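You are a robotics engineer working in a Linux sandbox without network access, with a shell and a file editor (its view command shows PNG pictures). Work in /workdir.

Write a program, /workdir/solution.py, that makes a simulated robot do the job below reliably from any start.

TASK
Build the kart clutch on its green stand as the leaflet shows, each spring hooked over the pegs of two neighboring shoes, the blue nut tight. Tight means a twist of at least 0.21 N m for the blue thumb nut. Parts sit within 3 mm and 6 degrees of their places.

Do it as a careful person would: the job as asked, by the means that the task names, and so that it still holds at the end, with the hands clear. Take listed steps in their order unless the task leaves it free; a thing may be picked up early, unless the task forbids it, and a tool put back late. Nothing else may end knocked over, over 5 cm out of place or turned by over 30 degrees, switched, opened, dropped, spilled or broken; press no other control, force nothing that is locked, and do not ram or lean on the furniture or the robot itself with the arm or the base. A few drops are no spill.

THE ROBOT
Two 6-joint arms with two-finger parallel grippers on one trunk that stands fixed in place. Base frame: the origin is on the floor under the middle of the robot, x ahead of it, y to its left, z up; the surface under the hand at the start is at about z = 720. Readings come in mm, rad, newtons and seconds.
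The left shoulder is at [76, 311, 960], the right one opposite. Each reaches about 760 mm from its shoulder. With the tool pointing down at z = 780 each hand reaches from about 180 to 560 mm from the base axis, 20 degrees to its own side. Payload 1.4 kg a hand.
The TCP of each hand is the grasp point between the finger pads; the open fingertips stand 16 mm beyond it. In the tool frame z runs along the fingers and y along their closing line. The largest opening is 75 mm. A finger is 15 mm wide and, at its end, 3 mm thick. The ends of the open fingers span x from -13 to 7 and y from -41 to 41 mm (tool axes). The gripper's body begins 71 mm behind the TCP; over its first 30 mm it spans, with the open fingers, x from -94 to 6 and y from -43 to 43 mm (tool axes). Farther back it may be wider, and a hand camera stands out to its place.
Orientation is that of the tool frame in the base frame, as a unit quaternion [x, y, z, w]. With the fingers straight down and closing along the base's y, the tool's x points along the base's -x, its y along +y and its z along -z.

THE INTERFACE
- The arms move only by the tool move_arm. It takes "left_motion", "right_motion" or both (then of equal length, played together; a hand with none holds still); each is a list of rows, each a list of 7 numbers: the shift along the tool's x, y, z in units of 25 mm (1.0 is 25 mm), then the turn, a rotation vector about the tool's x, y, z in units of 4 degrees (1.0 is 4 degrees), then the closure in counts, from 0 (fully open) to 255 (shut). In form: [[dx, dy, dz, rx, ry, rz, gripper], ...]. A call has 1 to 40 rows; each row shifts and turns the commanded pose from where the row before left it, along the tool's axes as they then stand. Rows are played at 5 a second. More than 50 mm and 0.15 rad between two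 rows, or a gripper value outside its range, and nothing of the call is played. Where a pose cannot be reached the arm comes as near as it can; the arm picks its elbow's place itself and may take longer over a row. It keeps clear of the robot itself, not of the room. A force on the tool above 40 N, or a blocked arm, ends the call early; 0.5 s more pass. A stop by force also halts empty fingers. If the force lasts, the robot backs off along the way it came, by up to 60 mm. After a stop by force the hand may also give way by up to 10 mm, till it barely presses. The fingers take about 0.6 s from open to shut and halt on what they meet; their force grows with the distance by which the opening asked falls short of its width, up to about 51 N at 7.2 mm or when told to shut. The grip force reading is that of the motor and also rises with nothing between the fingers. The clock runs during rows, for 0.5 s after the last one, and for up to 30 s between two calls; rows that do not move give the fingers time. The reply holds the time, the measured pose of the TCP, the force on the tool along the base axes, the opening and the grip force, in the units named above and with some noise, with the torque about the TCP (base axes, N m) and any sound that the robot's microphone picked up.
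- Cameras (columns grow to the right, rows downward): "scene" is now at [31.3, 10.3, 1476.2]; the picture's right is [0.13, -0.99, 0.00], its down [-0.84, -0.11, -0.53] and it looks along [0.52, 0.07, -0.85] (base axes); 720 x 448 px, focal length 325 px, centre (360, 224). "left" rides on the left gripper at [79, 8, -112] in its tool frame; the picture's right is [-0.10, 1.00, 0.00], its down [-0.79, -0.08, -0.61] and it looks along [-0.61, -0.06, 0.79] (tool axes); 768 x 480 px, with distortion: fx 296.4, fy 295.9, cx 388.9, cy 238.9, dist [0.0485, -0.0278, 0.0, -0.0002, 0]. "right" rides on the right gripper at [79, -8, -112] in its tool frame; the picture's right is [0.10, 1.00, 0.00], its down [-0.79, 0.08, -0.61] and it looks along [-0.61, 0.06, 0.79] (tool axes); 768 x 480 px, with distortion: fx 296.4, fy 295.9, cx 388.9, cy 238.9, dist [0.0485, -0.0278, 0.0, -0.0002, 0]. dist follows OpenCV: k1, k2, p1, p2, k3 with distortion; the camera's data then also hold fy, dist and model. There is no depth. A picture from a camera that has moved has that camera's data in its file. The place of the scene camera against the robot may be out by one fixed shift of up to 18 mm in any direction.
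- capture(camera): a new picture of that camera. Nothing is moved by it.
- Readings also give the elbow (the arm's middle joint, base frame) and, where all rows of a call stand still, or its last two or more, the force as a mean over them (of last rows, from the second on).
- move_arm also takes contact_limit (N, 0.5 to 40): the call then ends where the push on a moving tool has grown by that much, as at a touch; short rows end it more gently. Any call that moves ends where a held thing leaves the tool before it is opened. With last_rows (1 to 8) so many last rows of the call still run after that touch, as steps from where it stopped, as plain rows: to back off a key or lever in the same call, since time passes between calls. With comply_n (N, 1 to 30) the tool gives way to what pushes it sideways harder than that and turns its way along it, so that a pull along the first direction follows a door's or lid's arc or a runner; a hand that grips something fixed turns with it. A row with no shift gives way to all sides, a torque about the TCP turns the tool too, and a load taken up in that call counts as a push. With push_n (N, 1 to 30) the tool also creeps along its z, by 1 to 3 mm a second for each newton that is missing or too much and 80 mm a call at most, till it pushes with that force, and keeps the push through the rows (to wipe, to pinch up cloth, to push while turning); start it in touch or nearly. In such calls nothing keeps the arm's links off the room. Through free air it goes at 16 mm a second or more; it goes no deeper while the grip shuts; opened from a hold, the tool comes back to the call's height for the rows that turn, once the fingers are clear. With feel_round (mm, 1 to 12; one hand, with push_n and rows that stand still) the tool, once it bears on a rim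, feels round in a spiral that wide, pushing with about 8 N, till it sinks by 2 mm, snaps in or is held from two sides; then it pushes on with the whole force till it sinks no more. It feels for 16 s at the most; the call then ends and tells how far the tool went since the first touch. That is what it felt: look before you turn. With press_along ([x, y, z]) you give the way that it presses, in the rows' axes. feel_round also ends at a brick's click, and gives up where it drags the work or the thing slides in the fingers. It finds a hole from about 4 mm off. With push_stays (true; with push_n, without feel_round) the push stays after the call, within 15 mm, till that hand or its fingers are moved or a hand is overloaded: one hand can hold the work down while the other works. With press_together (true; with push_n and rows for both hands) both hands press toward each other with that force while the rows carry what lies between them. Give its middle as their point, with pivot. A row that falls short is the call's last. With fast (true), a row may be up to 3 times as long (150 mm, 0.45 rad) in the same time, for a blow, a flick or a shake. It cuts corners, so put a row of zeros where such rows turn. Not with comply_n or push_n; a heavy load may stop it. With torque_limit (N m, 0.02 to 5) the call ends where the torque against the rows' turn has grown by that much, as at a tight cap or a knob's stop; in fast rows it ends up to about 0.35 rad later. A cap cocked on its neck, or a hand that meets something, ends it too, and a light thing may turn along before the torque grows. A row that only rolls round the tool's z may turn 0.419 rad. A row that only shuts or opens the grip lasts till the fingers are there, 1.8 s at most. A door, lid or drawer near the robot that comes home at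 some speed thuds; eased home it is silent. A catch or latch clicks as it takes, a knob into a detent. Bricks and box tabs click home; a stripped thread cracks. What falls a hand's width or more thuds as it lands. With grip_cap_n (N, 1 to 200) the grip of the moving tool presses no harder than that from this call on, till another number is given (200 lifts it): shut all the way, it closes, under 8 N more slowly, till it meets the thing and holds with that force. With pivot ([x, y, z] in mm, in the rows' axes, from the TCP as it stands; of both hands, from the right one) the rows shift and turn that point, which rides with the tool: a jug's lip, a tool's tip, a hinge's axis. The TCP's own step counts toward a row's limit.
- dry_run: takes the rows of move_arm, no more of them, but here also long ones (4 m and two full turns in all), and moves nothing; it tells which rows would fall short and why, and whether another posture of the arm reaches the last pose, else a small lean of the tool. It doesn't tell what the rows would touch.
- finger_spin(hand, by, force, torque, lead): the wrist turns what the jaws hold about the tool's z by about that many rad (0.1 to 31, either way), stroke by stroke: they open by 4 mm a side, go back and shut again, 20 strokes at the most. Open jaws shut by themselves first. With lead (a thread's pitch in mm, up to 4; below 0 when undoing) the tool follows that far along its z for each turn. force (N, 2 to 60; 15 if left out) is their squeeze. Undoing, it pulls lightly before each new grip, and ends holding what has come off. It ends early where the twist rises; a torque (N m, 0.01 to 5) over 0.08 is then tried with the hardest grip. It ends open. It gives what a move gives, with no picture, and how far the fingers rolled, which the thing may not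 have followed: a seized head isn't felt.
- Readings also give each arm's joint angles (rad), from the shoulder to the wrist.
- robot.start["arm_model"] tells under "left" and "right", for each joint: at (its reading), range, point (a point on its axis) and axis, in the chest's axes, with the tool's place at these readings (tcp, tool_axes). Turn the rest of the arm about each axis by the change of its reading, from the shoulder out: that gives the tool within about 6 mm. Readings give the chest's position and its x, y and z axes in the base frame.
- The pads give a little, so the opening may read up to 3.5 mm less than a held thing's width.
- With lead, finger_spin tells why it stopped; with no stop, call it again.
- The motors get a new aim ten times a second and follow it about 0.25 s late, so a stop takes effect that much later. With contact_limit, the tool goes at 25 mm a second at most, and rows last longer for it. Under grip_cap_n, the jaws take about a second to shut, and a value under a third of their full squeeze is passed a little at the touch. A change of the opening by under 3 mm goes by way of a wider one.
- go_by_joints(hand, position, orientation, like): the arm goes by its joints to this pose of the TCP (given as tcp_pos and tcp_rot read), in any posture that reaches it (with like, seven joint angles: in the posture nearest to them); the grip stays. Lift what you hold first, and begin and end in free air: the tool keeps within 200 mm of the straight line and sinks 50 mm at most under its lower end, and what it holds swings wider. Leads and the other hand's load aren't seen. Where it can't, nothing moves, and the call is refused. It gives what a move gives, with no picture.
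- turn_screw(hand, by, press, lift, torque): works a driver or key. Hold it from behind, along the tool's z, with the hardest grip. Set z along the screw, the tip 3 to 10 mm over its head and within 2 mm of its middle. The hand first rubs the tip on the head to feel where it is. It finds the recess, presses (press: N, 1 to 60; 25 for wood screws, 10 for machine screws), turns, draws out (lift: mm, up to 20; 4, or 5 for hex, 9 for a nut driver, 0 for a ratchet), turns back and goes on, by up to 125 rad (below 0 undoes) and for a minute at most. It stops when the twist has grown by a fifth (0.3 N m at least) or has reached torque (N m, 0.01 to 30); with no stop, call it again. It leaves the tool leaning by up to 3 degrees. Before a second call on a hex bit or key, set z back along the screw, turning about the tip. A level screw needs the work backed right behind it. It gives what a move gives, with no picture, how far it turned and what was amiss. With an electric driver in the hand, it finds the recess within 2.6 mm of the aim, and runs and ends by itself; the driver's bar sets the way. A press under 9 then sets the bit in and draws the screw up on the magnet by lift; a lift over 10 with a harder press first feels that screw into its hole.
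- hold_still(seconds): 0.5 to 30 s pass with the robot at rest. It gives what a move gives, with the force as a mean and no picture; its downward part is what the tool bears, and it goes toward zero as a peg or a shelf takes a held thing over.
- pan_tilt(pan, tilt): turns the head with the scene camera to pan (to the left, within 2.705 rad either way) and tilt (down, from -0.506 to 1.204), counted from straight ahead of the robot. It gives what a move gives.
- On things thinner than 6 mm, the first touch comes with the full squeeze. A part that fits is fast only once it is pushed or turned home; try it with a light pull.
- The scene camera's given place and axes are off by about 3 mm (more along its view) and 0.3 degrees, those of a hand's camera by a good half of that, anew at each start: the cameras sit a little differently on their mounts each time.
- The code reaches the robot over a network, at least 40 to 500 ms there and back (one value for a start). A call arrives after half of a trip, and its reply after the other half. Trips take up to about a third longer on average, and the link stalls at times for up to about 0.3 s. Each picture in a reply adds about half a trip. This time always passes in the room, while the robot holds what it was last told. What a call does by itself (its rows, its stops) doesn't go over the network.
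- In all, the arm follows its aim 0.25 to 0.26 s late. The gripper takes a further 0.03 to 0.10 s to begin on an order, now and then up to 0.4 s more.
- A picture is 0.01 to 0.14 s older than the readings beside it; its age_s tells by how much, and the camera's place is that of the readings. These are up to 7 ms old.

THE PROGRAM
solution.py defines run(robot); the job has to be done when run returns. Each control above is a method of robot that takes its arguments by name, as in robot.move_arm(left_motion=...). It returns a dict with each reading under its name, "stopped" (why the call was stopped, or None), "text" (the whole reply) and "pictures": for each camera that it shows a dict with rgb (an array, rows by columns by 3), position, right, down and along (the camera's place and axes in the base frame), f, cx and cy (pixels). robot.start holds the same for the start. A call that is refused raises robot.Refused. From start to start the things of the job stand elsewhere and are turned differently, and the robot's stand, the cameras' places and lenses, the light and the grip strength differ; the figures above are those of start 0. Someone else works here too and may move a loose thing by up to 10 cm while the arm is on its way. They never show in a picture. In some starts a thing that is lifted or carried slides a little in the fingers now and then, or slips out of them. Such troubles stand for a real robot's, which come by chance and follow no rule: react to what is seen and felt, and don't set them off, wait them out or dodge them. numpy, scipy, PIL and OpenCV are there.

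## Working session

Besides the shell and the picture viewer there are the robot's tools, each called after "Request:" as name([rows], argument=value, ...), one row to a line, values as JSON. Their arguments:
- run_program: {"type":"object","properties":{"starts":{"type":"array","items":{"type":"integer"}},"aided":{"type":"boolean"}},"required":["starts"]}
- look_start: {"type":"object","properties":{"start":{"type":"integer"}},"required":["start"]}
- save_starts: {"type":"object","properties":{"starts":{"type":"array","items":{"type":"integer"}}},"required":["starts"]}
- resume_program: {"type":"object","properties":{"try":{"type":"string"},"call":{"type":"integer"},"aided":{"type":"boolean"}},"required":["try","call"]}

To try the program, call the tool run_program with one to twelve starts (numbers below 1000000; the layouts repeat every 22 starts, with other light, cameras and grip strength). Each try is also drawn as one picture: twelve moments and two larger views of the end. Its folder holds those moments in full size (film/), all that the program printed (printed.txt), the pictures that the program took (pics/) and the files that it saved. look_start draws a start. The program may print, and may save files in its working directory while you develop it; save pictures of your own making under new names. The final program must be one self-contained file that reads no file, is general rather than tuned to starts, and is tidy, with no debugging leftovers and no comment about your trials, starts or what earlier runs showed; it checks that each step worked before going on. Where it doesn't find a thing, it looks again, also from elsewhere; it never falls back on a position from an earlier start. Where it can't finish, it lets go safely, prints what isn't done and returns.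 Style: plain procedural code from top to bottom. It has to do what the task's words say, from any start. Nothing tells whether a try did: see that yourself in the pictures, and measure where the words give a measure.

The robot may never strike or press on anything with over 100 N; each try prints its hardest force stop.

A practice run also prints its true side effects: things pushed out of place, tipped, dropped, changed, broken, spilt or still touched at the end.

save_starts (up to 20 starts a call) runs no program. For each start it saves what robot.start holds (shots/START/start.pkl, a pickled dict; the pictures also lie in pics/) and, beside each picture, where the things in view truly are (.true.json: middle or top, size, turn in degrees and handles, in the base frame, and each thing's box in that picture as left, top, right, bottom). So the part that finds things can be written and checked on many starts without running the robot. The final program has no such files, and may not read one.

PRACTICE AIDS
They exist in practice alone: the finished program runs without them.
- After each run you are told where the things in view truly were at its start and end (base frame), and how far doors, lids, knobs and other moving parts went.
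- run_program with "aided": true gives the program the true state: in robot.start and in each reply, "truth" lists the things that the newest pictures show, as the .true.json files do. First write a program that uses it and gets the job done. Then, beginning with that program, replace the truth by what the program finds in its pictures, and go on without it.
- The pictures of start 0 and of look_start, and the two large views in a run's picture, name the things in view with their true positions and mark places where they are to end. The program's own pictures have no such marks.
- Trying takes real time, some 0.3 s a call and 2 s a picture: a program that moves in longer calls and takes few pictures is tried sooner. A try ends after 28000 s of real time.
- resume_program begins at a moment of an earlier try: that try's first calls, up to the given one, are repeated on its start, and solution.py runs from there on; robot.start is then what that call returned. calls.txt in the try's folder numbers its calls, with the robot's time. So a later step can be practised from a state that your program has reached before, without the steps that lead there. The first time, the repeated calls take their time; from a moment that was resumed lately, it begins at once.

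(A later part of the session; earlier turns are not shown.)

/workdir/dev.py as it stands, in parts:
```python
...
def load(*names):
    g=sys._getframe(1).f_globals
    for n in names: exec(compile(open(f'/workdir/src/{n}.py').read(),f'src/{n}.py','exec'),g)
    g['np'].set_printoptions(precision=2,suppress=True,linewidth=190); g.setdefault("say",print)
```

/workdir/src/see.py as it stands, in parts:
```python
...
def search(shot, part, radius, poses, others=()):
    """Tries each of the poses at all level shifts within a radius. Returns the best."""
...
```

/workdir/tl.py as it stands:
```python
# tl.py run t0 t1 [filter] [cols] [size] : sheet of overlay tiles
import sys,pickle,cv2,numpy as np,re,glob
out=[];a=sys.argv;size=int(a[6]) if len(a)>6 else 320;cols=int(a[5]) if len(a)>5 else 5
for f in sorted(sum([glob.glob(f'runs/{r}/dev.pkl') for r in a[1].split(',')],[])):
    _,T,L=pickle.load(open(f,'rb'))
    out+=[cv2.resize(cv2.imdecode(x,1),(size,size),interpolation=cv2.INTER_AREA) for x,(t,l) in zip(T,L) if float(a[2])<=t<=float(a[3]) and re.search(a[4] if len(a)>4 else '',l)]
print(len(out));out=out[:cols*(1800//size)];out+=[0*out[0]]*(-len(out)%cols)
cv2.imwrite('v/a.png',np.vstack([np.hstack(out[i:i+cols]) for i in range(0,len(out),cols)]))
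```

```bash
cd /workdir; cat > t51.py <<'E'
import sys,re,glob,numpy as np,collections
np.set_printoptions(precision=1,suppress=True,linewidth=200)
nums=lambda s:[float(x) for x in re.findall(r'-?\d+\.\d*(?:e-?\d+)?|-?\d+',s)]
R=collections.defaultdict(list)
for f in sorted(sum([glob.glob(f'runs/{p}/log.txt') for p in sys.argv[1].split(',')],[])):
    kind=None
    for l in open(f):
        w=l.split()
        if len(w)<2: continue
        x=nums(l)[1:]
        if w[1]=='mount' and 'cost' in l: cur=dict(run=f[5:-8],t=w[0],p=[],slid=None,z=None); R[w[2]].append(cur)
        elif w[1]=='stand' and R and not cur['p']: cur['z']=x[3]
        elif w[1]=='peck': cur['p'].append(x[2:8])
        elif w[1]=='slid': cur['slid']=np.array(x[:3])
for k,v in R.items():
    print(k)
    for c in v:
        p=np.array(c['p'])
        if not len(p): continue
        fail=p[:-1] if c['slid'] is not None else p
        if len(sys.argv)>2 and not re.search(sys.argv[2],k): continue
        print('  ',c['run'],c['t'],'n',len(p),'standz',c['z'],'contact z',np.percentile(fail[:,5],[10,50,90]) if len(fail) else '', 'mean',fail[:,3:5].mean(0) if len(fail) else '','sd',fail[:,3:5].std(0) if len(fail)>3 else '','last',p[-1,3:],'slid',c['slid'])
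E
python3 t51.py '016*' 'spacer|plate|bush|guard|drum|washer|shoe'
```

```text
spacer
   016_start1 154 n 4 standz 719.84 contact z [-1.5 -1.2 -1.2] mean [ 2.4 -0.4] sd  last [  0.6   0.6 -11.9] slid [0.7 0.4 1.4]
   016_start11 166 n 1 standz 719.57 contact z  mean  sd  last [ 2.5 -1.  -8.8] slid [ 2.5 -1.2  3.4]
   016_start14 170 n 5 standz 719.57 contact z [-4.9 -2.3  6.9] mean [0.7 0.7] sd [3. 2.] last [  0.1   0.  -11.8] slid [ 0.1 -0.   1.8]
   016_start17 163 n 1 standz 720.23 contact z  mean  sd  last [ -1.3   0.2 -16.3] slid [-1.1  1.1 -0.6]
   016_start2 157 n 1 standz 721.05 contact z  mean  sd  last [ -0.9  -0.4 -13.9] slid [-0.3  0.5  0.2]
   016_start5 156 n 3 standz 719.78 contact z [-1.4 -1.3 -1.3] mean [-1.3  3. ] sd  last [ -0.1  -0.1 -11.2] slid [-0.3  0.2  2.8]
plate
   016_start1 229 n 1 standz 720.69 contact z  mean  sd  last [  0.    0.5 -10.6] slid [ 0.2  0.8 -0.3]
   016_start11 215 n 1 standz 720.12 contact z  mean  sd  last [ -0.3   0.3 -10.8] slid [-0.3  0.3 -0.1]
   016_start14 256 n 1 standz 720.36 contact z  mean  sd  last [  0.6   0.5 -10.9] slid [ 0.1  0.6 -0.8]
   016_start17 312 n 24 standz 720.74 contact z [-3.7 -1.9 -0.8] mean [0.6 0.4] sd [1.4 0.9] last [ 3.  -2.3 -0.9] slid None
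   016_start17 588 n 1 standz 721.24 contact z  mean  sd  last [ -0.5   0.3 -13.7] slid [-0.3  0.7 -0.5]
   016_start2 206 n 3 standz 718.8 contact z [0.5 0.6 0.6] mean [-2.9  1.3] sd  last [ -0.3   0.4 -10.2] slid [-0.6  0.6  1. ]
   016_start5 220 n 1 standz 719.38 contact z  mean  sd  last [ -0.9  -0.1 -12. ] slid [-1.2 -0.1  0.2]
shoe
   016_start1 270 n 1 standz 720.43 contact z  mean  sd  last [ -0.3  -0.5 -11.8] slid [-0.1 -0.2  0.8]
   016_start1 310 n 5 standz 720.13 contact z [-0.2 -0.1  0.1] mean [ 0.6 -0.7] sd [0.6 0.5] last [ -1.6   0.6 -11.3] slid [-1.7 -0.   1.5]
   016_start1 433 n 3 standz 719.32 contact z [-0. -0. -0.] mean [-1.  0.] sd  last [-0.4  0.1 -9.4] slid [-0.3  0.2  0.9]
   016_start1 537 n 1 standz 720.37 contact z  mean  sd  last [ -0.4   0.8 -12.4] slid [0.8 0.1 0.5]
   016_start11 254 n 3 standz 719.43 contact z [-0.4 -0.4 -0.3] mean [-1.3  1.9] sd  last [ -1.7   1.1 -11.7] slid [-1.6  1.   0.9]
   016_start11 321 n 4 standz 719.58 contact z [-1.2 -1.2 -1. ] mean [-1.8  0.2] sd  last [ -0.3  -0.3 -10. ] slid [-0.4 -0.4  0.2]
   016_start11 398 n 1 standz 719.82 contact z  mean  sd  last [  0.4   4.  -11. ] slid [0.5 3.9 0.5]
   016_start11 449 n 1 standz 720.05 contact z  mean  sd  last [  0.3   2.1 -12.3] slid [ 0.4  2.6 -0.6]
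   016_start14 307 n 1 standz 719.86 contact z  mean  sd  last [ -1.8   0.1 -11.6] slid [-1.6  0.5  1.4]
   016_start14 348 n 1 standz 720.22 contact z  mean  sd  last [ -0.1  -0.3 -12.1] slid [ 0.7  0.1 -0.1]
   016_start14 438 n 8 standz 719.52 contact z [-0.5 -0.2  0.1] mean [-0.7  2.1] sd [1.4 1.6] last [ 0.   0.7 -8.1] slid [0.2 0.7 1.2]
   016_start14 590 n 1 standz 720.3 contact z  mean  sd  last [ -0.6  -0.5 -10.2] slid [-0.3 -0.5  1. ]
   016_start17 634 n 13 standz 719.81 contact z [-0.7 -0.6 -0.2] mean [-0.1 -1.2] sd [0.7 0.9] last [ -1.2  -0.8 -10.8] slid [-1.2 -0.1 -0.1]
   016_start17 771 n 2 standz 720.11 contact z [-1.5 -1.5 -1.5] mean [ 2.3 -1.4] sd  last [ -0.1  -0.1 -12.9] slid [ 0.3  0.2 -0.8]
   016_start17 846 n 1 standz 719.65 contact z  mean  sd  last [ -0.4  -1.1 -11.7] slid [-0.1 -1.7  1. ]
   016_start17 966 n 4 standz 722.28 contact z [-2.9 -2.6 -2.2] mean [-1.2 -1.1] sd  last [ -0.5   0.3 -13.1] slid [ 0.6  0.3 -0.6]
   016_start2 259 n 2 standz 719.8 contact z [-0.6 -0.6 -0.6] mean [0.9 0.4] sd  last [ -1.2   1.  -11. ] slid [-1.3  0.5  1.6]
   016_start2 310 n 1 standz 720.63 contact z  mean  sd  last [  0.7  -0.4 -11.1] slid [ 1.  -0.3 -0. ]
   016_start2 359 n 1 standz 720.63 contact z  mean  sd  last [  0.1   0.8 -10.5] slid [-0.   0.1  0.3]
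   016_start2 439 n 10 standz 720.39 contact z [-0.7 -0.6  2.5] mean [-0.2 -0.6] sd [1.1 0.8] last [ -0.5   0.8 -10. ] slid [-1.   0.3  0.8]
   016_start5 264 n 3 standz 719.68 contact z [-0.6 -0.5 -0.4] mean [-1.8 -1.9] sd  last [ -1.9   1.  -11.6] slid [-1.6  0.8  0.3]
   016_start5 357 n 3 standz 719.69 contact z [-0.4 -0.4 -0.4] mean [-1.9  0.2] sd  last [ -0.    1.  -10.7] slid [-0.1  1.1  1. ]
   016_start5 793 n 1 standz 719.86 contact z  mean  sd  last [ 0.1 -1.6 -9.9] slid [ 0.5 -1.2  0.7]
   016_start5 919 n 1 standz 720.69 contact z  mean  sd  last [  0.1  -0.3 -10.4] slid [ 0.3 -0.1 -0.9]
weight
spring
bush
   016_start1 1257 n 3 standz 719.73 contact z [-4.5 -3.1 -1.7] mean [0.7 0.8] sd  last [ 2.  -1.6 -8.4] slid [ 1.6 -1.4 -2.8]
   016_start11 994 n 24 standz 719.18 contact z [-0.9  0.1  0.9] mean [-0.3  0.9] sd [1.  0.8] last [-0.4  0.4  1.4] slid None
   016_start11 1222 n 24 standz 718.6 contact z [-4.7 -3.6 -2.8] mean [0.5 1.1] sd [0.7 0.5] last [ 0.1  0.7 -3. ] slid None
   016_start11 1454 n 24 standz 718.86 contact z [-1.9 -0.7  0. ] mean [-0.2  1.3] sd [1.1 0.7] last [-1.1  0.3  0.8] slid None
   016_start11 1687 n 24 standz 719.65 contact z [-2.6 -2.4 -2.1] mean [-0.1  0.8] sd [0.9 0.6] last [ 0.9 -0.2 -3.4] slid None
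   016_start14 1525 n 6 standz 720.16 contact z [-5.  -4.1 -3.6] mean [-0.8 -0.1] sd [0.8 0.7] last [ 1.6 -1.4 -9.7] slid [ 1.6 -0.8 -1.7]
   016_start2 1414 n 8 standz 721.99 contact z [-3.4 -3.1 -2.7] mean [-0.4  0.8] sd [0.5 0.7] last [ 0.9 -1.  -9.6] slid [ 0.2 -0.6 -0.5]
   016_start5 1528 n 1 standz 718.09 contact z  mean  sd  last [  1.8   2.3 -10.1] slid [ 2.5  3.4 -1.5]
guard
   016_start1 1314 n 1 standz 720.03 contact z  mean  sd  last [  0.2   0.6 -11.8] slid [0.4 0.6 0. ]
   016_start14 1614 n 1 standz 719.76 contact z  mean  sd  last [  0.7   0.6 -11.2] slid [ 0.7  0.6 -0.3]
   016_start2 1509 n 24 standz 722.35 contact z [-4.5 -3.7 -3.4] mean [0.4 0.2] sd [1.2 1. ] last [ 2.3 -0.2 -3.8] slid None
   016_start2 1728 n 24 standz 723.04 contact z [-4.4 -4.1 -3.7] mean [-0.1  0.5] sd [1.1 1.3] last [ 1.1 -1.1 -3.4] slid None
   016_start2 1950 n 24 standz 723.12 contact z [-4.1 -3.9 -3.6] mean [0.7 0.3] sd [0.9 0.7] last [ 1.7 -1.  -3.6] slid None
   016_start2 2172 n 24 standz 723.44 contact z [-5.1 -3.9 -3.6] mean [0.4 0.7] sd [1.1 0.9] last [ 1.8 -0.5 -5.1] slid None
   016_start5 1586 n 1 standz 718.68 contact z  mean  sd  last [ -0.8   0.5 -12.6] slid [-1.1  0.1  0.8]
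drum
   016_start1 1353 n 15 standz 720.76 contact z [-4.6 -3.4 -2.9] mean [ 5.7 -2.5] sd [2.5 1.2] last [ 0.7  0.  -8. ] slid [-0.5 -0.2 -1.5]
   016_start14 1658 n 2 standz 720.16 contact z [-2. -2. -2.] mean [ 2.7 -0.1] sd  last [ 1.2  0.  -8.2] slid [ 1.9 -0.4 -0.4]
   016_start5 1624 n 8 standz 720.49 contact z [-4.4 -4.2 -0.8] mean [ 5.6 -4.3] sd [1.7 0.6] last [ 0.5 -1.6 -6.1] slid [-0.6 -0.6 -2.5]
washer
   016_start1 1518 n 2 standz 721.12 contact z [-2. -2. -2.] mean [6.5 5. ] sd  last [  0.6   0.  -12.1] slid [0.5 0.6 3.5]
   016_start14 1718 n 1 standz 719.34 contact z  mean  sd  last [ 0.2 -0.3 -7.4] slid [-0.1 -0.4  3.8]
   016_start3 179 n 5 standz 720.18 contact z [-3.8 -3.3 -2.9] mean [2.1 0.7] sd [0.5 0.6] last [ 0.6  0.7 -9. ] slid [ 0.9  1.5 -3. ]
   016_start4 195 n 12 standz 720.96 contact z [-4.9 -4.7 -4.5] mean [ 0.1 -0.7] sd [1.4 0.6] last [ 2.5  1.4 -7.2] slid [ 1.7  1.3 -3.5]
   016_start5 1743 n 1 standz 718.39 contact z  mean  sd  last [  0.7  -0.6 -10.7] slid [ 1.  -0.7  3.3]
nut
```

```bash
cd /workdir && python3 tl.py 016_start11 960 1030 'stand|held|seated' 4 450; python3 - <<'E'
import json,glob
f=sorted(glob.glob('/workdir/shots/0/*.true.json')+glob.glob('/workdir/shots/0/pics/*.true.json'))
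d=json.load(open([x for x in f if 'scene' in x][0]))
for t in (d if isinstance(d,list) else d.get('things',d)): print({k:v for k,v in t.items() if k!='box'})
E
```

```text
13
{'name': 'black spacer', 'centre': [645.0, 170.0, 724.0], 'size': [30.0, 30.0, 8.0], 'yaw': 79.0, 'tilt': 0, 'foot_top_z': [720.0, 728.0]}
{'name': 'drive plate', 'centre': [281.0, 117.0, 729.0], 'size': [96.0, 96.0, 18.0], 'yaw': 153.0, 'tilt': 0, 'foot_top_z': [720.0, 738.0]}
{'name': 'clutch shoe', 'centre': [203.0, -167.0, 732.0], 'size': [32.0, 64.0, 24.0], 'yaw': 162.0, 'tilt': 0, 'foot_top_z': [720.0, 744.0]}
{'name': 'brass weight', 'centre': [593.0, 62.0, 732.0], 'size': [9.0, 9.0, 25.0], 'yaw': 81.0, 'tilt': 0, 'foot_top_z': [720.0, 745.0]}
{'name': 'red spring', 'centre': [415.0, -314.0, 735.0], 'size': [45.0, 8.0, 8.0], 'yaw': -57.0, 'tilt': 0, 'foot_top_z': [731.0, 739.0]}
{'name': 'clutch shoe', 'centre': [645.0, -75.0, 732.0], 'size': [32.0, 64.0, 24.0], 'yaw': -12.0, 'tilt': 0, 'foot_top_z': [720.0, 744.0]}
{'name': 'brass weight', 'centre': [724.0, -192.0, 732.0], 'size': [9.0, 9.0, 25.0], 'yaw': 175.0, 'tilt': 0, 'foot_top_z': [720.0, 745.0]}
{'name': 'red spring', 'centre': [457.0, -287.0, 735.0], 'size': [45.0, 8.0, 8.0], 'yaw': -57.0, 'tilt': 0, 'foot_top_z': [731.0, 739.0]}
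{'name': 'clutch shoe', 'centre': [670.0, 49.0, 732.0], 'size': [32.0, 64.0, 24.0], 'yaw': -151.0, 'tilt': 0, 'foot_top_z': [720.0, 744.0]}
{'name': 'brass weight', 'centre': [371.0, -28.0, 732.0], 'size': [9.0, 9.0, 25.0], 'yaw': 152.0, 'tilt': 0, 'foot_top_z': [720.0, 745.0]}
{'name': 'red spring', 'centre': [499.0, -260.0, 735.0], 'size': [45.0, 8.0, 8.0], 'yaw': -57.0, 'tilt': 0, 'foot_top_z': [731.0, 739.0]}
{'name': 'clutch shoe', 'centre': [459.0, -47.0, 732.0], 'size': [32.0, 64.0, 24.0], 'yaw': 73.0, 'tilt': 0, 'foot_top_z': [720.0, 744.0]}
{'name': 'brass weight', 'centre': [621.0, -149.0, 732.0], 'size': [9.0, 9.0, 25.0], 'yaw': -118.0, 'tilt': 0, 'foot_top_z': [720.0, 745.0]}
{'name': 'red spring', 'centre': [541.0, -233.0, 735.0], 'size': [45.0, 8.0, 8.0], 'yaw': -57.0, 'tilt': 0, 'foot_top_z': [731.0, 739.0]}
{'name': 'bronze bush', 'centre': [633.0, 437.0, 740.0], 'size': [25.0, 25.0, 40.0], 'yaw': -106.0, 'tilt': 0, 'foot_top_z': [720.0, 760.0]}
{'name': 'gold grease guard', 'centre': [514.0, 549.0, 725.0], 'size': [92.0, 92.0, 10.0], 'yaw': 106.0, 'tilt': 0, 'foot_top_z': [720.0, 730.0]}
```

View /workdir/v/a.png

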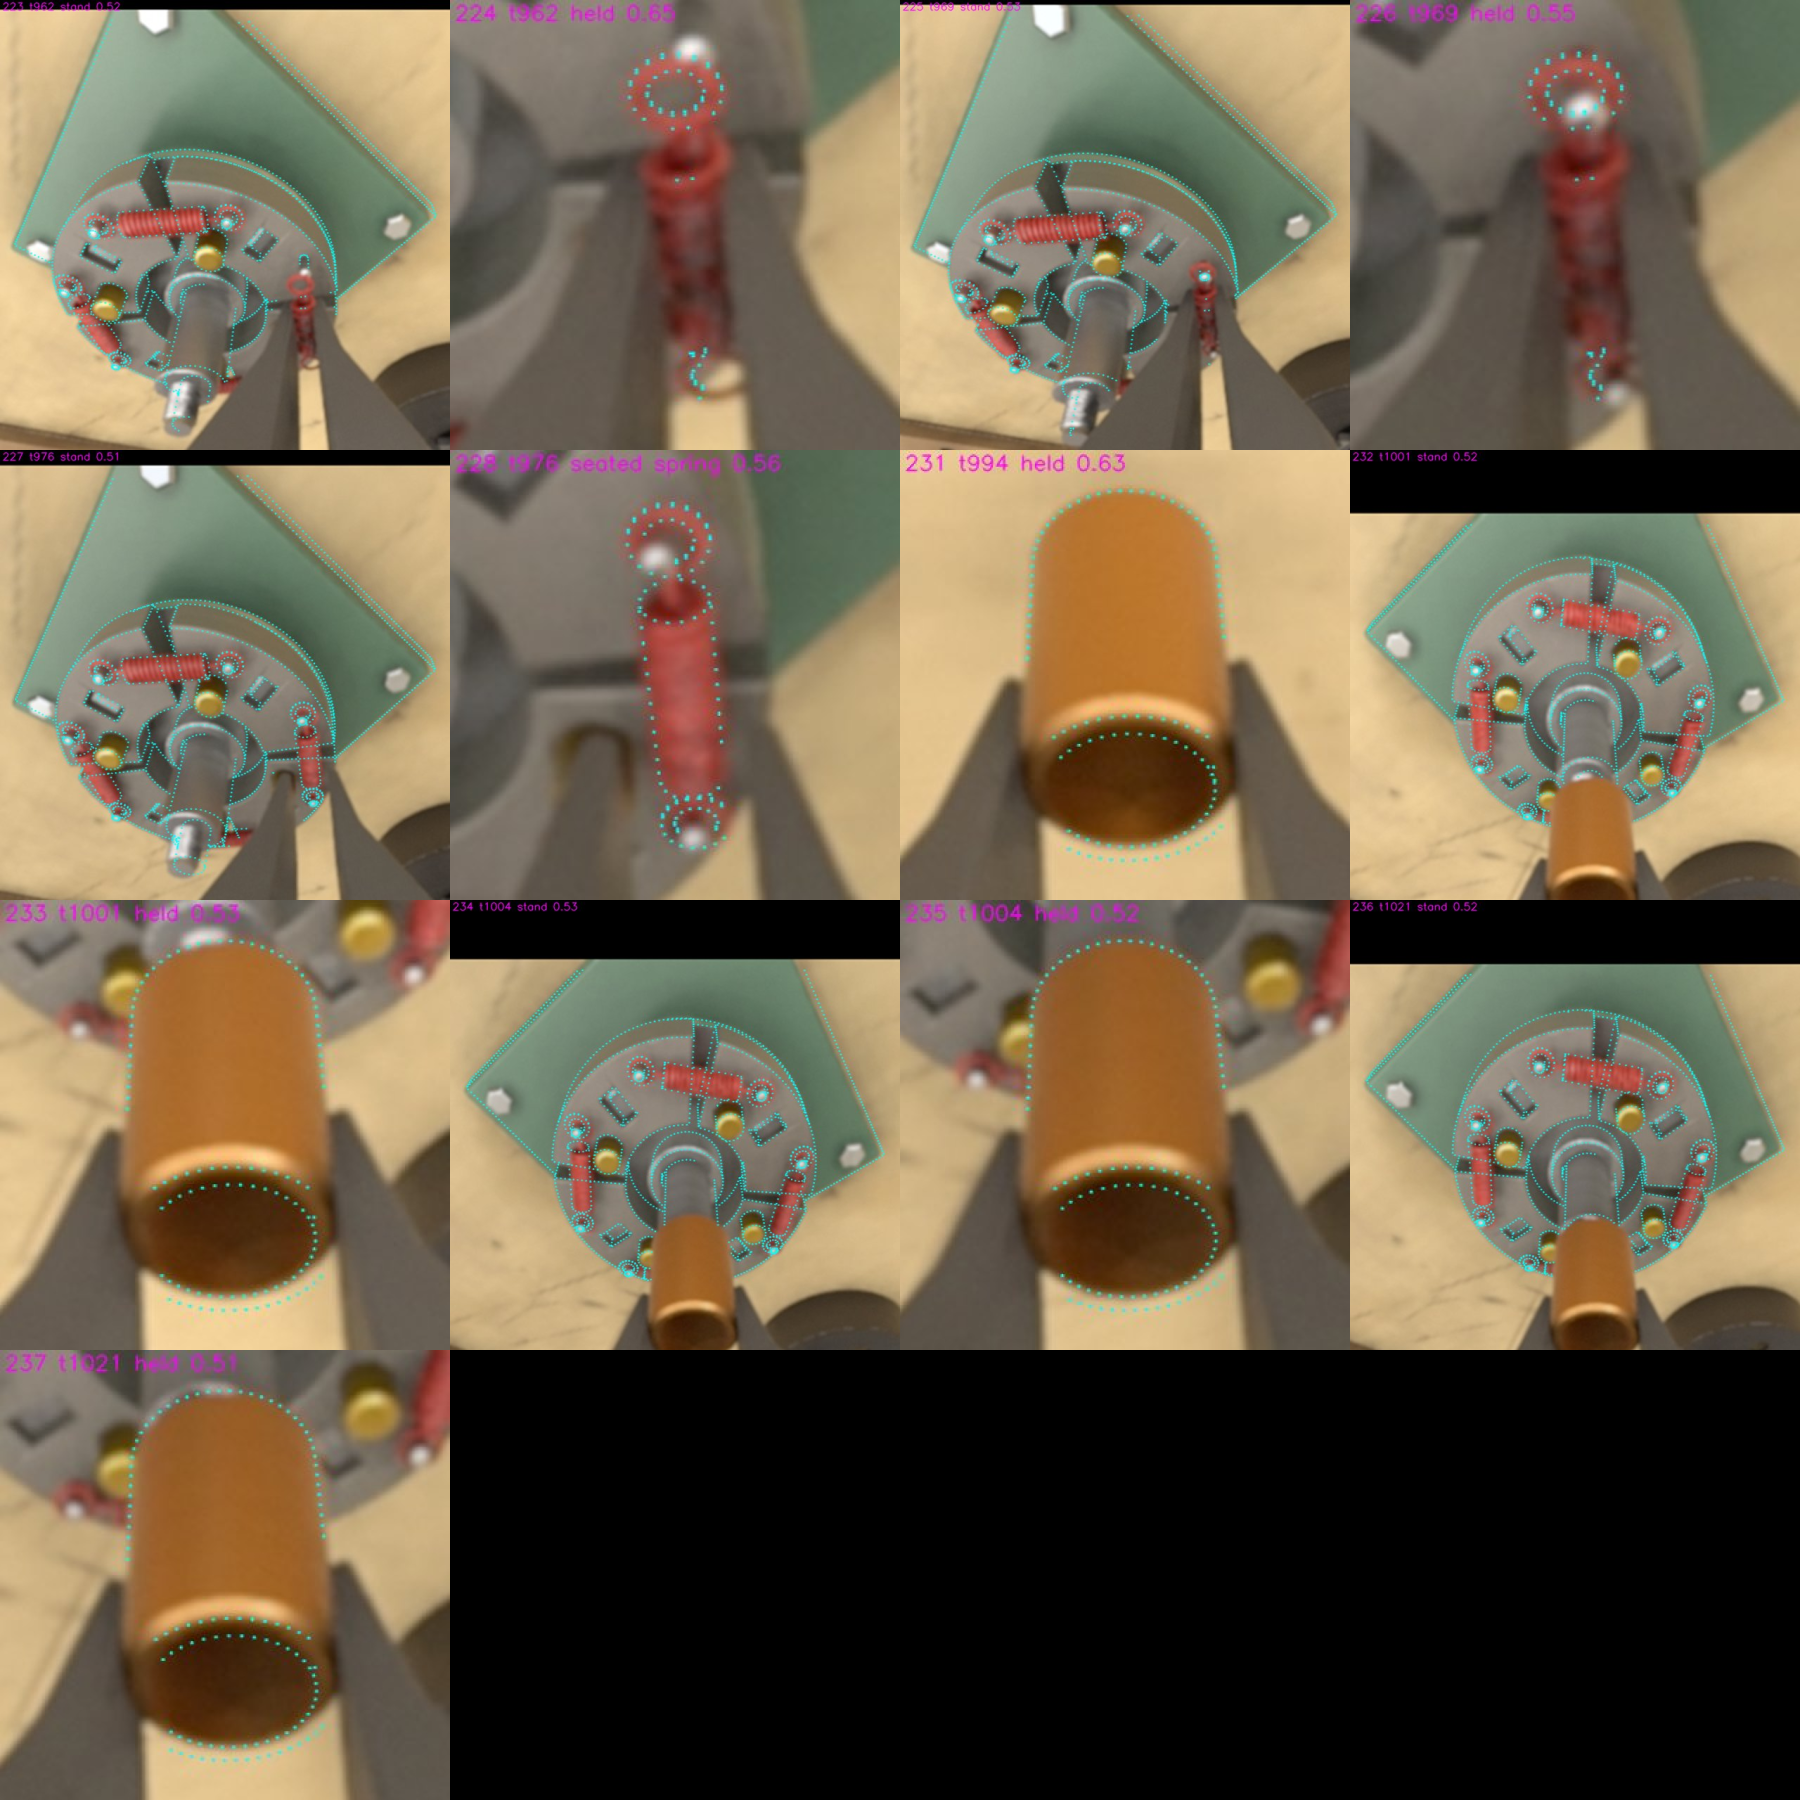

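```bash
cd /workdir && ls runs/016_start4; for r in 4 1; do echo == $r; awk '/strokes/{f=1} f' runs/016_start$r/log.txt | grep -E 'strokes|turned lag|seen|pulled|back|NUT (hover|down)|STOP|Error' | cut -c1-190 | head -75; done
```

```text
calls.pkl
calls.txt
dev.pkl
film
film.png
log.txt
pics
printed.txt
snaps.pkl
solution.py
== 4
 319 strokes -2.3910262672298477 -330.0 105.00000000000001
 327   NUT hover [-0.18 -0.03 17.37] tq [0.1, 0.03, 0.1] open 30.8 [] ["left joints allow a turn about the tool's z of: [3.142, -1.047]"]
 330   NUT down [-0.41 -0.09  7.34] tq [0.11, 0.06, -0.07] open 30.8 [] ["left joints allow a turn about the tool's z of: [3.142, -1.047]"]
 338   NUT down [-0.49  0.04  7.39] tq [-0.13, 0.18, 0.07] open 30.8 [] ["left joints allow a turn about the tool's z of: [3.142, -1.047]"]
 345   NUT down [-0.51 -0.27  7.66] tq [0.3, 0.25, -0.01] open 30.8 [] ["left joints allow a turn about the tool's z of: [3.142, -1.047]"]
 351   turned lag -0.001 [-0.74 -0.49  7.34] [0.05, -0.11, 0.17] 60.4
 353   pulled [-0.46 -0.35  8.59]
 355   back [-0.87 -0.45  7.13]
 361   seen 0.80 [-0.93  0.05  6.17] [-0.03  0.38  0.  ] []
 370   turned lag -0.005 [-1.03 -2.59  6.21] [-0.01, -0.03, 0.1] 59.5
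 372   pulled [-0.49 -2.41  7.85]
 374   back [-0.65 -2.3   6.13]
 381   seen 0.83 [-1.11  0.09  5.66] [0.04 0.53 0.  ] []
 389   turned lag -0.006 [-1.   -2.4   5.13] [0.0, 0.05, 0.09] 59.8
 392   pulled [-0.72 -1.9   6.26]
 394   back [-0.45 -2.05  4.86]
 400   seen 0.81 [-1.03  0.12  5.43] [-0.29  0.35 -0.  ] []
 409   turned lag -0.003 [-1.08 -2.92  4.92] [-0.07, -0.02, 0.09] 60.2
 416   seen 0.81 [-1.36  0.14  5.09] [-0.1   0.47 -0.  ] []
 426   turned lag -0.001 [-0.92 -2.56  4.62] [-0.02, -0.04, 0.14] 14.6
 432   seen 0.80 [-1.27 -0.08  4.72] [-0.13  0.51 -0.  ] []
 442   turned lag 0.001 [-0.84 -1.72  3.66] [0.04, -0.03, 0.13] 16.0
 448   seen 0.80 [-1.47 -0.03  4.14] [-0.22  0.5  -0.  ] []
 458   turned lag -0.005 [-0.9  -1.49  3.93] [0.05, 0.06, 0.1] 14.0
 473   turned lag -0.002 [-0.84 -1.45  3.54] [0.07, 0.05, 0.12] 16.2
 479   seen 0.82 [-1.15  0.06  3.18] [-0.04  0.42 -0.  ] []
 489   turned lag 0.007 [-0.98 -3.11  3.67] [0.01, -0.08, 0.11] 14.2
 503   turned lag -0.004 [-0.86 -0.28  3.21] [0.05, -0.01, 0.11] 13.3
 510   seen 0.79 [-1.32  0.14  2.38] [ 0.11  0.59 -0.  ] []
 520   turned lag 0.002 [-0.83 -1.44  2.36] [0.05, -0.01, 0.14] 14.6
 535   turned lag 0.002 [-0.85 -1.22  2.53] [0.07, -0.02, 0.1] 13.5
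 541   seen 0.82 [-0.87  0.18  1.26] [0.01 0.45 0.  ] []
 551   turned lag 0.004 [-1.   -3.86  2.02] [0.02, 0.04, 0.09] 13.4
 565   turned lag -0.002 [-0.93 -0.07  1.97] [0.1, -0.02, 0.16] 13.3
 572   seen 0.81 [-1.09 -0.02  0.76] [ 0.01  0.49 -0.  ] []
 581   turned lag -0.004 [-0.97  0.16 -1.85] [0.0, -0.07, 0.14] 15.1
 596   turned lag 0.002 [-0.77 -0.82 -1.63] [0.11, 0.02, 0.07] 14.2
 602   seen 0.81 [-1.24  0.03 -0.33] [-0.06  0.6  -0.  ] []
 612   turned lag -0.000 [-1.04 -0.45 -1.32] [0.04, -0.01, 0.14] 15.3
 626   turned lag 0.001 [-0.82 -0.85 -1.36] [0.08, 0.0, 0.08] 14.1
 632   seen 0.81 [-0.91  0.23 -1.41] [0.03 0.33 0.  ] []
 642   turned lag 0.005 [-1.12 -1.21 -1.13] [0.03, -0.15, 0.18] 14.8
 657   turned lag -0.004 [-1.01 -0.03 -1.03] [0.15, -0.02, 0.12] 16.2
 663   seen 0.78 [-1.21  0.04 -1.85] [ 0.02  0.49 -0.  ] []
 673   turned lag 0.004 [-1.07 -5.16  0.69] [0.05, 0.07, 0.12] 14.5
 688   turned lag -0.001 [-0.93 -1.07  0.54] [0.04, 0.04, 0.12] 14.7
 694   seen 0.25 [-0.39  0.09  0.26] [-0.08  0.63 -0.  ] []
 702   turned lag -0.011 [-0.64 -3.49  0.19] [0.06, -0.04, 0.3] 12.7
 716   turned lag -0.002 [-0.69 -4.37 -0.75] [0.04, -0.12, 0.24] 10.0
 722   seen 0.76 [-0.91  0.01 -3.17] [-0.05  0.4  -0.  ] []
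 732 STOP left stopped in row 20 (left hand): the held thing left the tool; the commanded pose is now the measured one ["left joints allow a turn about the tool's z of: [1.222, -2.967]", 'st
1500 Traceback (most recent call last):
    raise Setback("the %s cannot be found" % name)
<run_path>.Setback: the nut cannot be found
== 1
1574 strokes -2.6772506265396094 -315.0 119.99999999999999
1584   NUT hover [-1.87  1.24 15.35] tq [-0.06, 0.15, -0.06] open 30.6 [([457.0, 150.0, 842.0], 71.0, 1)] ["left joints allow a turn about the tool's z of: [3.316, -0.698]"]
1588   NUT down [-3.1   1.63  9.26] tq [-0.06, 0.1, 0.06] open 30.6 [([456.0, 151.0, 836.0], 71.0, 1)] ["left joints allow a turn about the tool's z of: [3.316, -0.698]"]
1595   NUT down [-2.87  1.04  9.24] tq [0.09, -0.04, 0.01] open 30.6 [([457.0, 150.0, 836.0], 71.0, 1)] ["left joints allow a turn about the tool's z of: [3.316, -0.698]"]
1603   NUT down [0.36 0.42 7.74] tq [-0.01, 0.02, 0.1] open 30.6 [([460.0, 150.0, 835.0], 70.0, 0)] ["left joints allow a turn about the tool's z of: [3.316, -0.698]"]
1609   turned lag -0.015 [-0.29 -0.2   6.62] [0.0, 0.17, 0.14] 49.7
1611   pulled [ 0.03 -0.22  7.84]
1613   back [ 0.24 -0.47  7.28]
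1621   seen 0.85 [0.75 0.74 7.44] [-0.44  0.23  0.  ] [([460.0, 150.0, 834.0], -50.0, 0)]
1630   turned lag -0.013 [-0.96  1.63  4.5 ] [-0.11, -0.11, 0.14] 49.7
1632   pulled [-0.89  1.69  5.6 ]
1634   back [-0.52  1.63  5.05]
1642   seen 0.83 [0.68 0.26 7.16] [-0.68  0.39  0.  ] [([460.0, 150.0, 834.0], -170.0, 0)]
1651   turned lag -0.010 [-1.1   1.77  5.38] [-0.03, -0.17, 0.12] 50.2
1654   pulled [-0.9   1.75  5.58]
1656   back [-0.92  1.27  5.39]
1663   seen 0.85 [0.43 0.61 6.74] [-0.47  0.49  0.  ] [([460.0, 150.0, 833.0], 70.0, 0)]
1673   turned lag -0.014 [-1.48  2.4   3.6 ] [-0.08, -0.09, 0.09] 49.8
1680   seen 0.85 [0.72 0.51 5.64] [-0.64  0.33  0.  ] [([460.0, 150.0, 833.0], -50.0, 0)]
1691   turned lag -0.017 [-0.99  1.78  2.68] [-0.03, -0.09, 0.12] 13.7
1698   seen 0.57 [0.06 0.14 6.23] [ 0.12 -0.13  0.  ] [([460.0, 150.0, 832.0], -169.0, 0)]
1709   turned lag -0.016 [-1.4   2.15  1.95] [0.06, -0.08, 0.15] 12.8
1717   seen 0.87 [0.47 0.94 4.14] [-0.21  0.5   0.  ] [([460.0, 150.0, 832.0], 71.0, 0)]
1728   turned lag -0.014 [-1.16  2.09  1.07] [0.0, 0.0, 0.15] 14.0
1743   turned lag -0.017 [-1.05  1.75 -1.67] [-0.02, -0.06, 0.14] 12.8
1750   seen 0.38 [ 0.03 -0.01 -2.77] [-1.52  0.8  -0.  ] [([460.0, 150.0, 831.0], -168.0, 0)]
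1759   turned lag -0.018 [-1.03  1.68 -4.57] [-0.03, -0.11, 0.14] 14.8
```

```bash
cd /workdir && awk '$1>=660 && $1<=760' runs/016_start4/log.txt | cut -c1-420; cat runs/016_start4/printed.txt | tail -20 | cut -c1-300;  awk '/strokes/{f=1} f' runs/016_start3/log.txt | grep -E 'strokes|turned lag|seen|STOP|Error' | cut -c1-150 | tail -32;  python3 tl.py 016_start4 600 740 'nut' 6 300
```

```text
 663   seen 0.78 [-1.21  0.04 -1.85] [ 0.02  0.49 -0.  ] []
 673   turned lag 0.004 [-1.07 -5.16  0.69] [0.05, 0.07, 0.12] 14.5
 673   NUT turned 20 [-1.07 -5.16  0.69] tq [0.05, 0.07, 0.12] open 30.4 [] ["left joints allow a turn about the tool's z of: [1.047, -2.967]"]
 688   turned lag -0.001 [-0.93 -1.07  0.54] [0.04, 0.04, 0.12] 14.7
 694   seen 0.25 [-0.39  0.09  0.26] [-0.08  0.63 -0.  ] []
 702   turned lag -0.011 [-0.64 -3.49  0.19] [0.06, -0.04, 0.3] 12.7
 716   turned lag -0.002 [-0.69 -4.37 -0.75] [0.04, -0.12, 0.24] 10.0
 722   seen 0.76 [-0.91  0.01 -3.17] [-0.05  0.4  -0.  ] []
 732 STOP left stopped in row 20 (left hand): the held thing left the tool; the commanded pose is now the measured one ["left joints allow a turn about the tool's z of: [1.222, -2.967]", 'stopped in row 20 (left hand): the held thing left the tool; the commanded pose is now the measured one']
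 732 SETBACK the nut slipped out of the fingers
 732 # 315 nut
 758 seek nut [529.65  -9.13 720.  ] False
Traceback (most recent call last):
  File "solution.py", line 1765, in run
    try: real_run(robot)
         ~~~~~~~~^^^^^^^
  File "solution.py", line 1697, in experiment
    build(STEPS[-2:] if NUT_ONLY(robot) else STEPS)
    ~~~~~^^^^^^^^^^^^^^^^^^^^^^^^^^^^^^^^^^^^^^^^^^
  File "solution.py", line 1630, in build
    advance(this)
    ~~~~~~~^^^^^^
  File "solution.py", line 1603, in advance
    seek(this.kind)
    ~~~~^^^^^^^^^^^
  File "solution.py", line 1579, in seek
    raise Setback("the %s cannot be found" % name)
<run_path>.Setback: the nut cannot be found

 259 strokes -1.878531766828753 -29.999999999999996 119.99999999999999
 296   turned lag -0.005 [-0.55 -1.29  6.  ] [-0.04, -0.22, 0.11] 55.3
 309   seen 0.82 [1.29 0.72 6.  ] [-0.53  0.67 -0.  ] [([460.0, 50.0, 834.0], 151.0, 0)]
 319   turned lag -0.009 [-0.82  1.67  4.5 ] [0.05, -0.03, 0.15] 55.1
 331   seen 0.80 [0.74 0.85 4.84] [-0.46  1.1  -0.  ] [([460.0, 50.0, 834.0], 31.0, 0)]
 341   turned lag -0.010 [-0.71  1.07  3.33] [0.0, -0.01, 0.11] 55.3
 354   seen 0.81 [1.07 0.88 4.23] [-0.35  0.94  0.  ] [([460.0, 50.0, 833.0], -89.0, 0)]
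 364   turned lag -0.013 [-0.75  0.97  1.67] [0.08, 0.16, 0.14] 54.7
 372   seen 0.79 [1.02 0.53 4.8 ] [-0.64  0.51 -0.  ] [([460.0, 50.0, 833.0], 152.0, 0)]
 383   turned lag -0.007 [-0.54  0.5  -0.17] [0.0, 0.02, 0.12] 14.2
 391   seen 0.38 [ 0.27  0.66 -3.5 ] [ 0.34  1.79 -0.  ] [([460.0, 50.0, 832.0], 33.0, 0)]
 401   turned lag -0.010 [-0.82  0.83 -1.74] [-0.05, -0.05, 0.09] 13.8
 408   seen 0.40 [ 0.53  0.82 -4.06] [0.36 2.48 0.  ] [([460.0, 50.0, 832.0], -84.0, 0)]
 418   turned lag -0.007 [-0.63  0.76 -4.4 ] [0.0, -0.06, 0.13] 13.6
 435   turned lag -0.005 [-0.71 -0.61 -8.55] [-0.02, -0.03, 0.11] 12.2
 442   seen 0.45 [ 1.33  0.53 -6.13] [ 1.23 -3.1  -0.  ] [([460.0, 50.0, 831.0], 45.0, 0)]
 453   turned lag -0.008 [-0.55 -0.25 -8.49] [-0.04, -0.17, 0.1] 15.2
 470   turned lag -0.016 [ -0.72   0.2  -11.05] [-0.01, -0.06, 0.14] 14.6
 478   seen 0.33 [ -0.09   0.42 -13.71] [ 2.62 -0.56 -0.  ] [([460.0, 50.0, 830.0], 166.0, 0)]
 488   turned lag -0.011 [ -0.79   1.16 -14.13] [0.01, 0.0, 0.1] 14.3
 504   turned lag -0.011 [ -0.76   1.85 -17.77] [-0.01, 0.01, 0.12] 13.3
 511   seen 0.33 [  0.41   1.47 -19.5 ] [ 1.26  1.08 -0.  ] [([460.0, 50.0, 829.0], -73.0, 0)]
 521   turned lag -0.007 [ -0.79   0.15 -20.26] [0.02, 0.05, 0.12] 14.9
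 537   turned lag -0.012 [ -0.5    0.81 -23.92] [0.0, -0.05, 0.13] 10.1
 545   seen 0.15 [ -0.34   0.92 -24.05] [0.11 0.07 0.  ] [([460.0, 50.0, 828.0], 47.0, 0)]
 554   turned lag -0.009 [ -0.58   0.45 -27.47] [0.02, -0.03, 0.13] 10.5
 571   turned lag -0.010 [ -0.75   1.87 -31.77] [0.03, -0.01, 0.12] 14.3
 578   seen 0.13 [ -0.62   0.92 -30.85] [-0.4 -0.3 -0. ] [([460.0, 50.0, 827.0], 168.0, 0)]
 588   turned lag -0.010 [ -0.6    1.31 -35.84] [-0.03, 0.0, 0.1] 12.6
 605   turned lag -0.006 [ -0.34   0.49 -40.12] [0.0, -0.07, 0.11] 12.1
 612   seen 0.09 [  0.1    0.06 -41.01] [-0.22  0.11  0.  ] [([460.0, 50.0, 826.0], -72.0, 0)]
 622   turned lag -0.010 [ -0.77   0.67 -45.26] [0.02, 0.01, 0.12] 13.4
7
```

View /workdir/v/a.png

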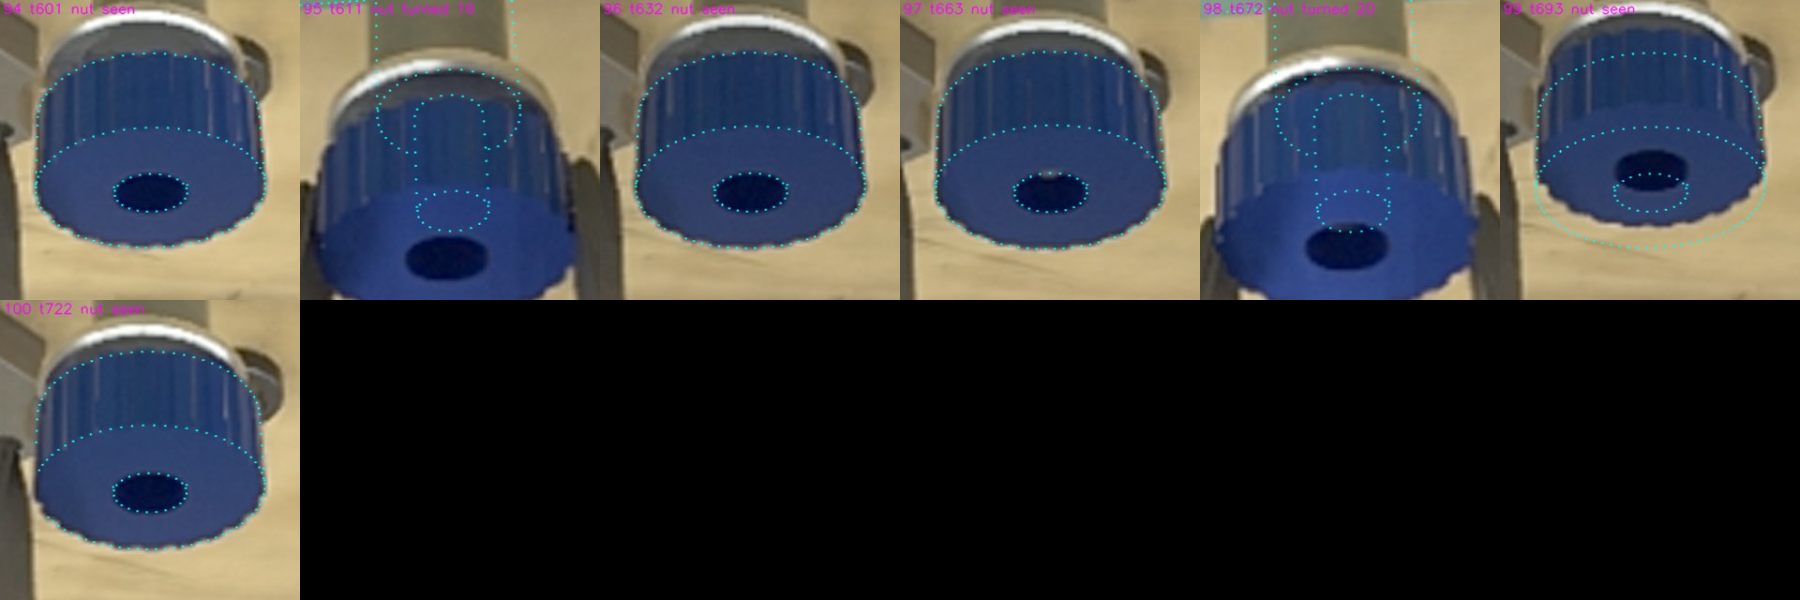

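```bash
cd /workdir && grep -hE ' (pick|relay|mount) ' runs/016_start2/log.txt | sed -n '24,46p' | cut -c1-130; echo; grep -hE ' (pick|relay|mount) ' runs/016_start5/log.txt | sed -n '8,34p' | cut -c1-130; grep -hE ' (pick|relay|mount|seek) |SETB' runs/016_start17/log.txt | cut -c1-130; python3 tl.py 016_start17 0 150 'weight' 6 300; cp v/a.png v/b.png; python3 tl.py 016_start17 1184 1420 '' 6 300
```

```text
 892 mount weight 3 cost 1.9 psi 24
 922 pick weight [ 607.67 -382.04  719.81] right w 8.8 tilt 24 way 345 cost 3.7
 941 mount weight 2 cost 3.5 psi 38
 965 pick weight [ 625.6  -105.09  719.83] right w 8.8 tilt 36 way 15 cost 4.4
 982 mount weight 1 cost 4.2 psi 84
1013 pick spring [ 536.91 -240.43  731.3 ] right w 7.1 tilt 24 way 0 cost 3.7
1031 mount spring 0 cost 2.1 psi 39
1055 pick spring [ 486.81 -239.58  731.46] right w 7.1 tilt 24 way 0 cost 4.3
1073 relay spring inf
1087 pick spring [255.73 102.33 720.  ] left w 7.1 tilt 0 way 180 cost 1.3
1114 mount spring 3 cost 0.5 psi -51
1145 pick spring [ 435.67 -239.56  731.32] right w 7.1 tilt 24 way 0 cost 4.3
1173 mount spring 2 cost 2.6 psi 40
1198 pick spring [ 385.81 -238.84  731.1 ] right w 7.1 tilt 0 way 0 cost 4.4
1217 relay spring inf
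1232 pick spring [376.07 -81.82 720.  ] left w 7.1 tilt 24 way 0 cost 3.7
1257 relay spring inf
1272 pick spring [480.75 355.33 720.  ] left w 7.1 tilt 24 way 0 cost 3.6
1285 relay spring inf
1296 pick spring [481.87 355.7  720.  ] left w 7.1 tilt 24 way 0 cost 3.6
1308 relay spring inf
1320 pick spring [479.64 354.67 720.  ] left w 7.1 tilt 24 way 0 cost 3.6
1333 relay spring inf

 264 mount shoe 3 cost 0.9 psi -0
 302 pick shoe [ 448.24 -109.84  720.62] right w 30.4 tilt 12 way 0 cost 4.3
 319 relay shoe inf
 332 pick shoe [271.19  24.66 720.  ] left w 30.4 tilt 0 way 180 cost 0.9
 357 mount shoe 2 cost 0.6 psi -88
 394 pick shoe [ 247.03 -245.07  720.74] right w 30.4 tilt -24 way 180 cost 4.4
 419 relay shoe inf
 433 pick shoe [ 270.87 -124.93  720.  ] right w 30.4 tilt 12 way 180 cost 2.3
 448 relay shoe inf
 460 pick shoe [ 464.59 -153.59  720.  ] right w 30.4 tilt 12 way 180 cost 2.1
 474 relay shoe inf
 485 pick shoe [ 464.06 -154.47  720.  ] right w 30.4 tilt 12 way 180 cost 2.1
 498 relay shoe inf
 509 pick shoe [ 465.04 -153.86  720.  ] right w 30.4 tilt 12 way 180 cost 2.1
 522 relay shoe inf
 533 pick shoe [ 465.   -154.69  720.  ] right w 30.4 tilt 12 way 180 cost 2.1
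 546 relay shoe inf
 557 pick shoe [ 464.27 -154.53  720.  ] right w 30.4 tilt 12 way 180 cost 2.1
 570 relay shoe inf
 581 pick shoe [ 464.49 -155.1   720.  ] right w 30.4 tilt 12 way 180 cost 2.1
 594 relay shoe inf
 607 pick shoe [ 462.45 -155.78  720.  ] right w 30.4 tilt 12 way 180 cost 2.1
 620 relay shoe inf
 631 pick shoe [ 465.11 -155.74  720.  ] right w 30.4 tilt 12 way 180 cost 2.1
 644 relay shoe inf
 656 pick shoe [ 463.37 -155.58  720.  ] right w 30.4 tilt 12 way 180 cost 2.1
 669 relay shoe inf
  54 mount left [-0.65  0.42  0.38] 0.9707604871131
  99 mount right [ 0.33 -0.02 -0.77] 0.9744017501440476
 141 pick spacer [424.93 412.36 719.56] left w 29.6 tilt 24 way 15 cost 0.9
 163 mount spacer 0 cost 0.3 psi -44
 186 pick plate [671.87   1.18 719.98] right w 27.2 tilt 51 way 135 cost 2.6
 214 SETBACK the plate is not where it was
 250 seek plate [673.63   3.34 720.09] True
 250 pick plate [673.63   3.34 720.09] left w 27.2 tilt 51 way 165 cost 5.0
 279 relay plate inf
 294 pick plate [452.39 400.49 720.  ] left w 27.2 tilt 24 way 60 cost 1.1
 312 mount plate 0 cost 0.3 psi -29
 523 SETBACK the plate does not go on
 523 relay plate inf
 572 pick plate [331.67 -64.41 720.88] right w 27.2 tilt -12 way 15 cost 1.3
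 588 mount plate 0 cost 0.8 psi -74
 616 pick shoe [ 512.38 -523.39  720.68] right w 30.4 tilt 12 way 180 cost 0.9
 634 mount shoe 3 cost 0.7 psi 0
 753 pick shoe [ 519.89 -169.89  720.43] right w 30.4 tilt 24 way 0 cost 4.2
 771 mount shoe 1 cost 3.9 psi -3
 801 pick shoe [ 287.14 -211.87  720.47] right w 30.4 tilt 0 way 180 cost 4.2
 818 relay shoe inf
 832 pick shoe [317.21 -79.21 720.  ] right w 30.4 tilt 12 way 180 cost 1.2
 846 mount shoe 0 cost 0.8 psi 88
 869 pick shoe [ 672.33 -221.88  720.31] right w 30.4 tilt 57 way 180 cost 5.6
 889 SETBACK the shoe is not where it was
 905 seek shoe [ 684.05 -217.32  720.31] True
 905 pick shoe [ 684.05 -217.32  720.31] right w 2.7 tilt 36 way 270 cost 7.7
 919 relay shoe inf
 936 pick shoe [300.86  68.57 720.  ] left w 30.4 tilt -12 way 0 cost 2.3
 966 mount shoe 2 cost 1.5 psi 88
1021 pick weight [ 563.87 -128.06  719.55] right w 8.8 tilt -12 way 270 cost 2.4
1050 mount weight 0 cost 1.5 psi -78
1072 pick weight [ 602.11 -179.66  719.54] right w 8.8 tilt 24 way 15 cost 2.4
1092 mount weight 3 cost 1.8 psi 13
1115 pick weight [ 628.13 -170.9   719.57] right w 8.8 tilt -24 way 135 cost 4.0
1137 mount weight 2 cost 2.2 psi -213
1184 pick weight [ 500.57 -277.05  724.34] right w 8.8 tilt 51 way 0 cost 5.6
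1198 SETBACK the weight is not where it was
1221 seek weight [ 470.02 -294.39  720.  ] False
1245 seek weight [ 500.13 -277.98  724.36] True
1245 pick weight [ 500.13 -277.98  724.36] right w 8.8 tilt 51 way 0 cost 5.5
1255 SETBACK the weight is not where it was
1276 seek weight [ 500.55 -277.87  724.4 ] True
1276 pick weight [ 500.55 -277.87  724.4 ] right w 8.8 tilt 51 way 0 cost 5.6
1286 SETBACK the weight is not where it was
1309 seek weight [ 468.29 -311.3   724.42] True
1309 SETBACK the weight is not where it was
1328 seek weight [ 468.31 -311.05  724.38] True
1328 SETBACK the weight is not where it was
1346 seek weight [ 499.95 -277.99  724.27] True
1346 pick weight [ 499.95 -277.99  724.27] right w 8.8 tilt 0 way 0 cost 7.4
1367 relay weight inf
1384 pick weight [ 423.02 -215.7   724.22] right w 8.8 tilt 51 way 0 cost 6.8
1398 SETBACK out of reach
1398 relay weight inf
1411 pick weight [ 438.14 -214.12  742.73] right w 8.8 tilt 51 way 0 cost 8.8
1415 SETBACK the weight is not where it was
4
24
```

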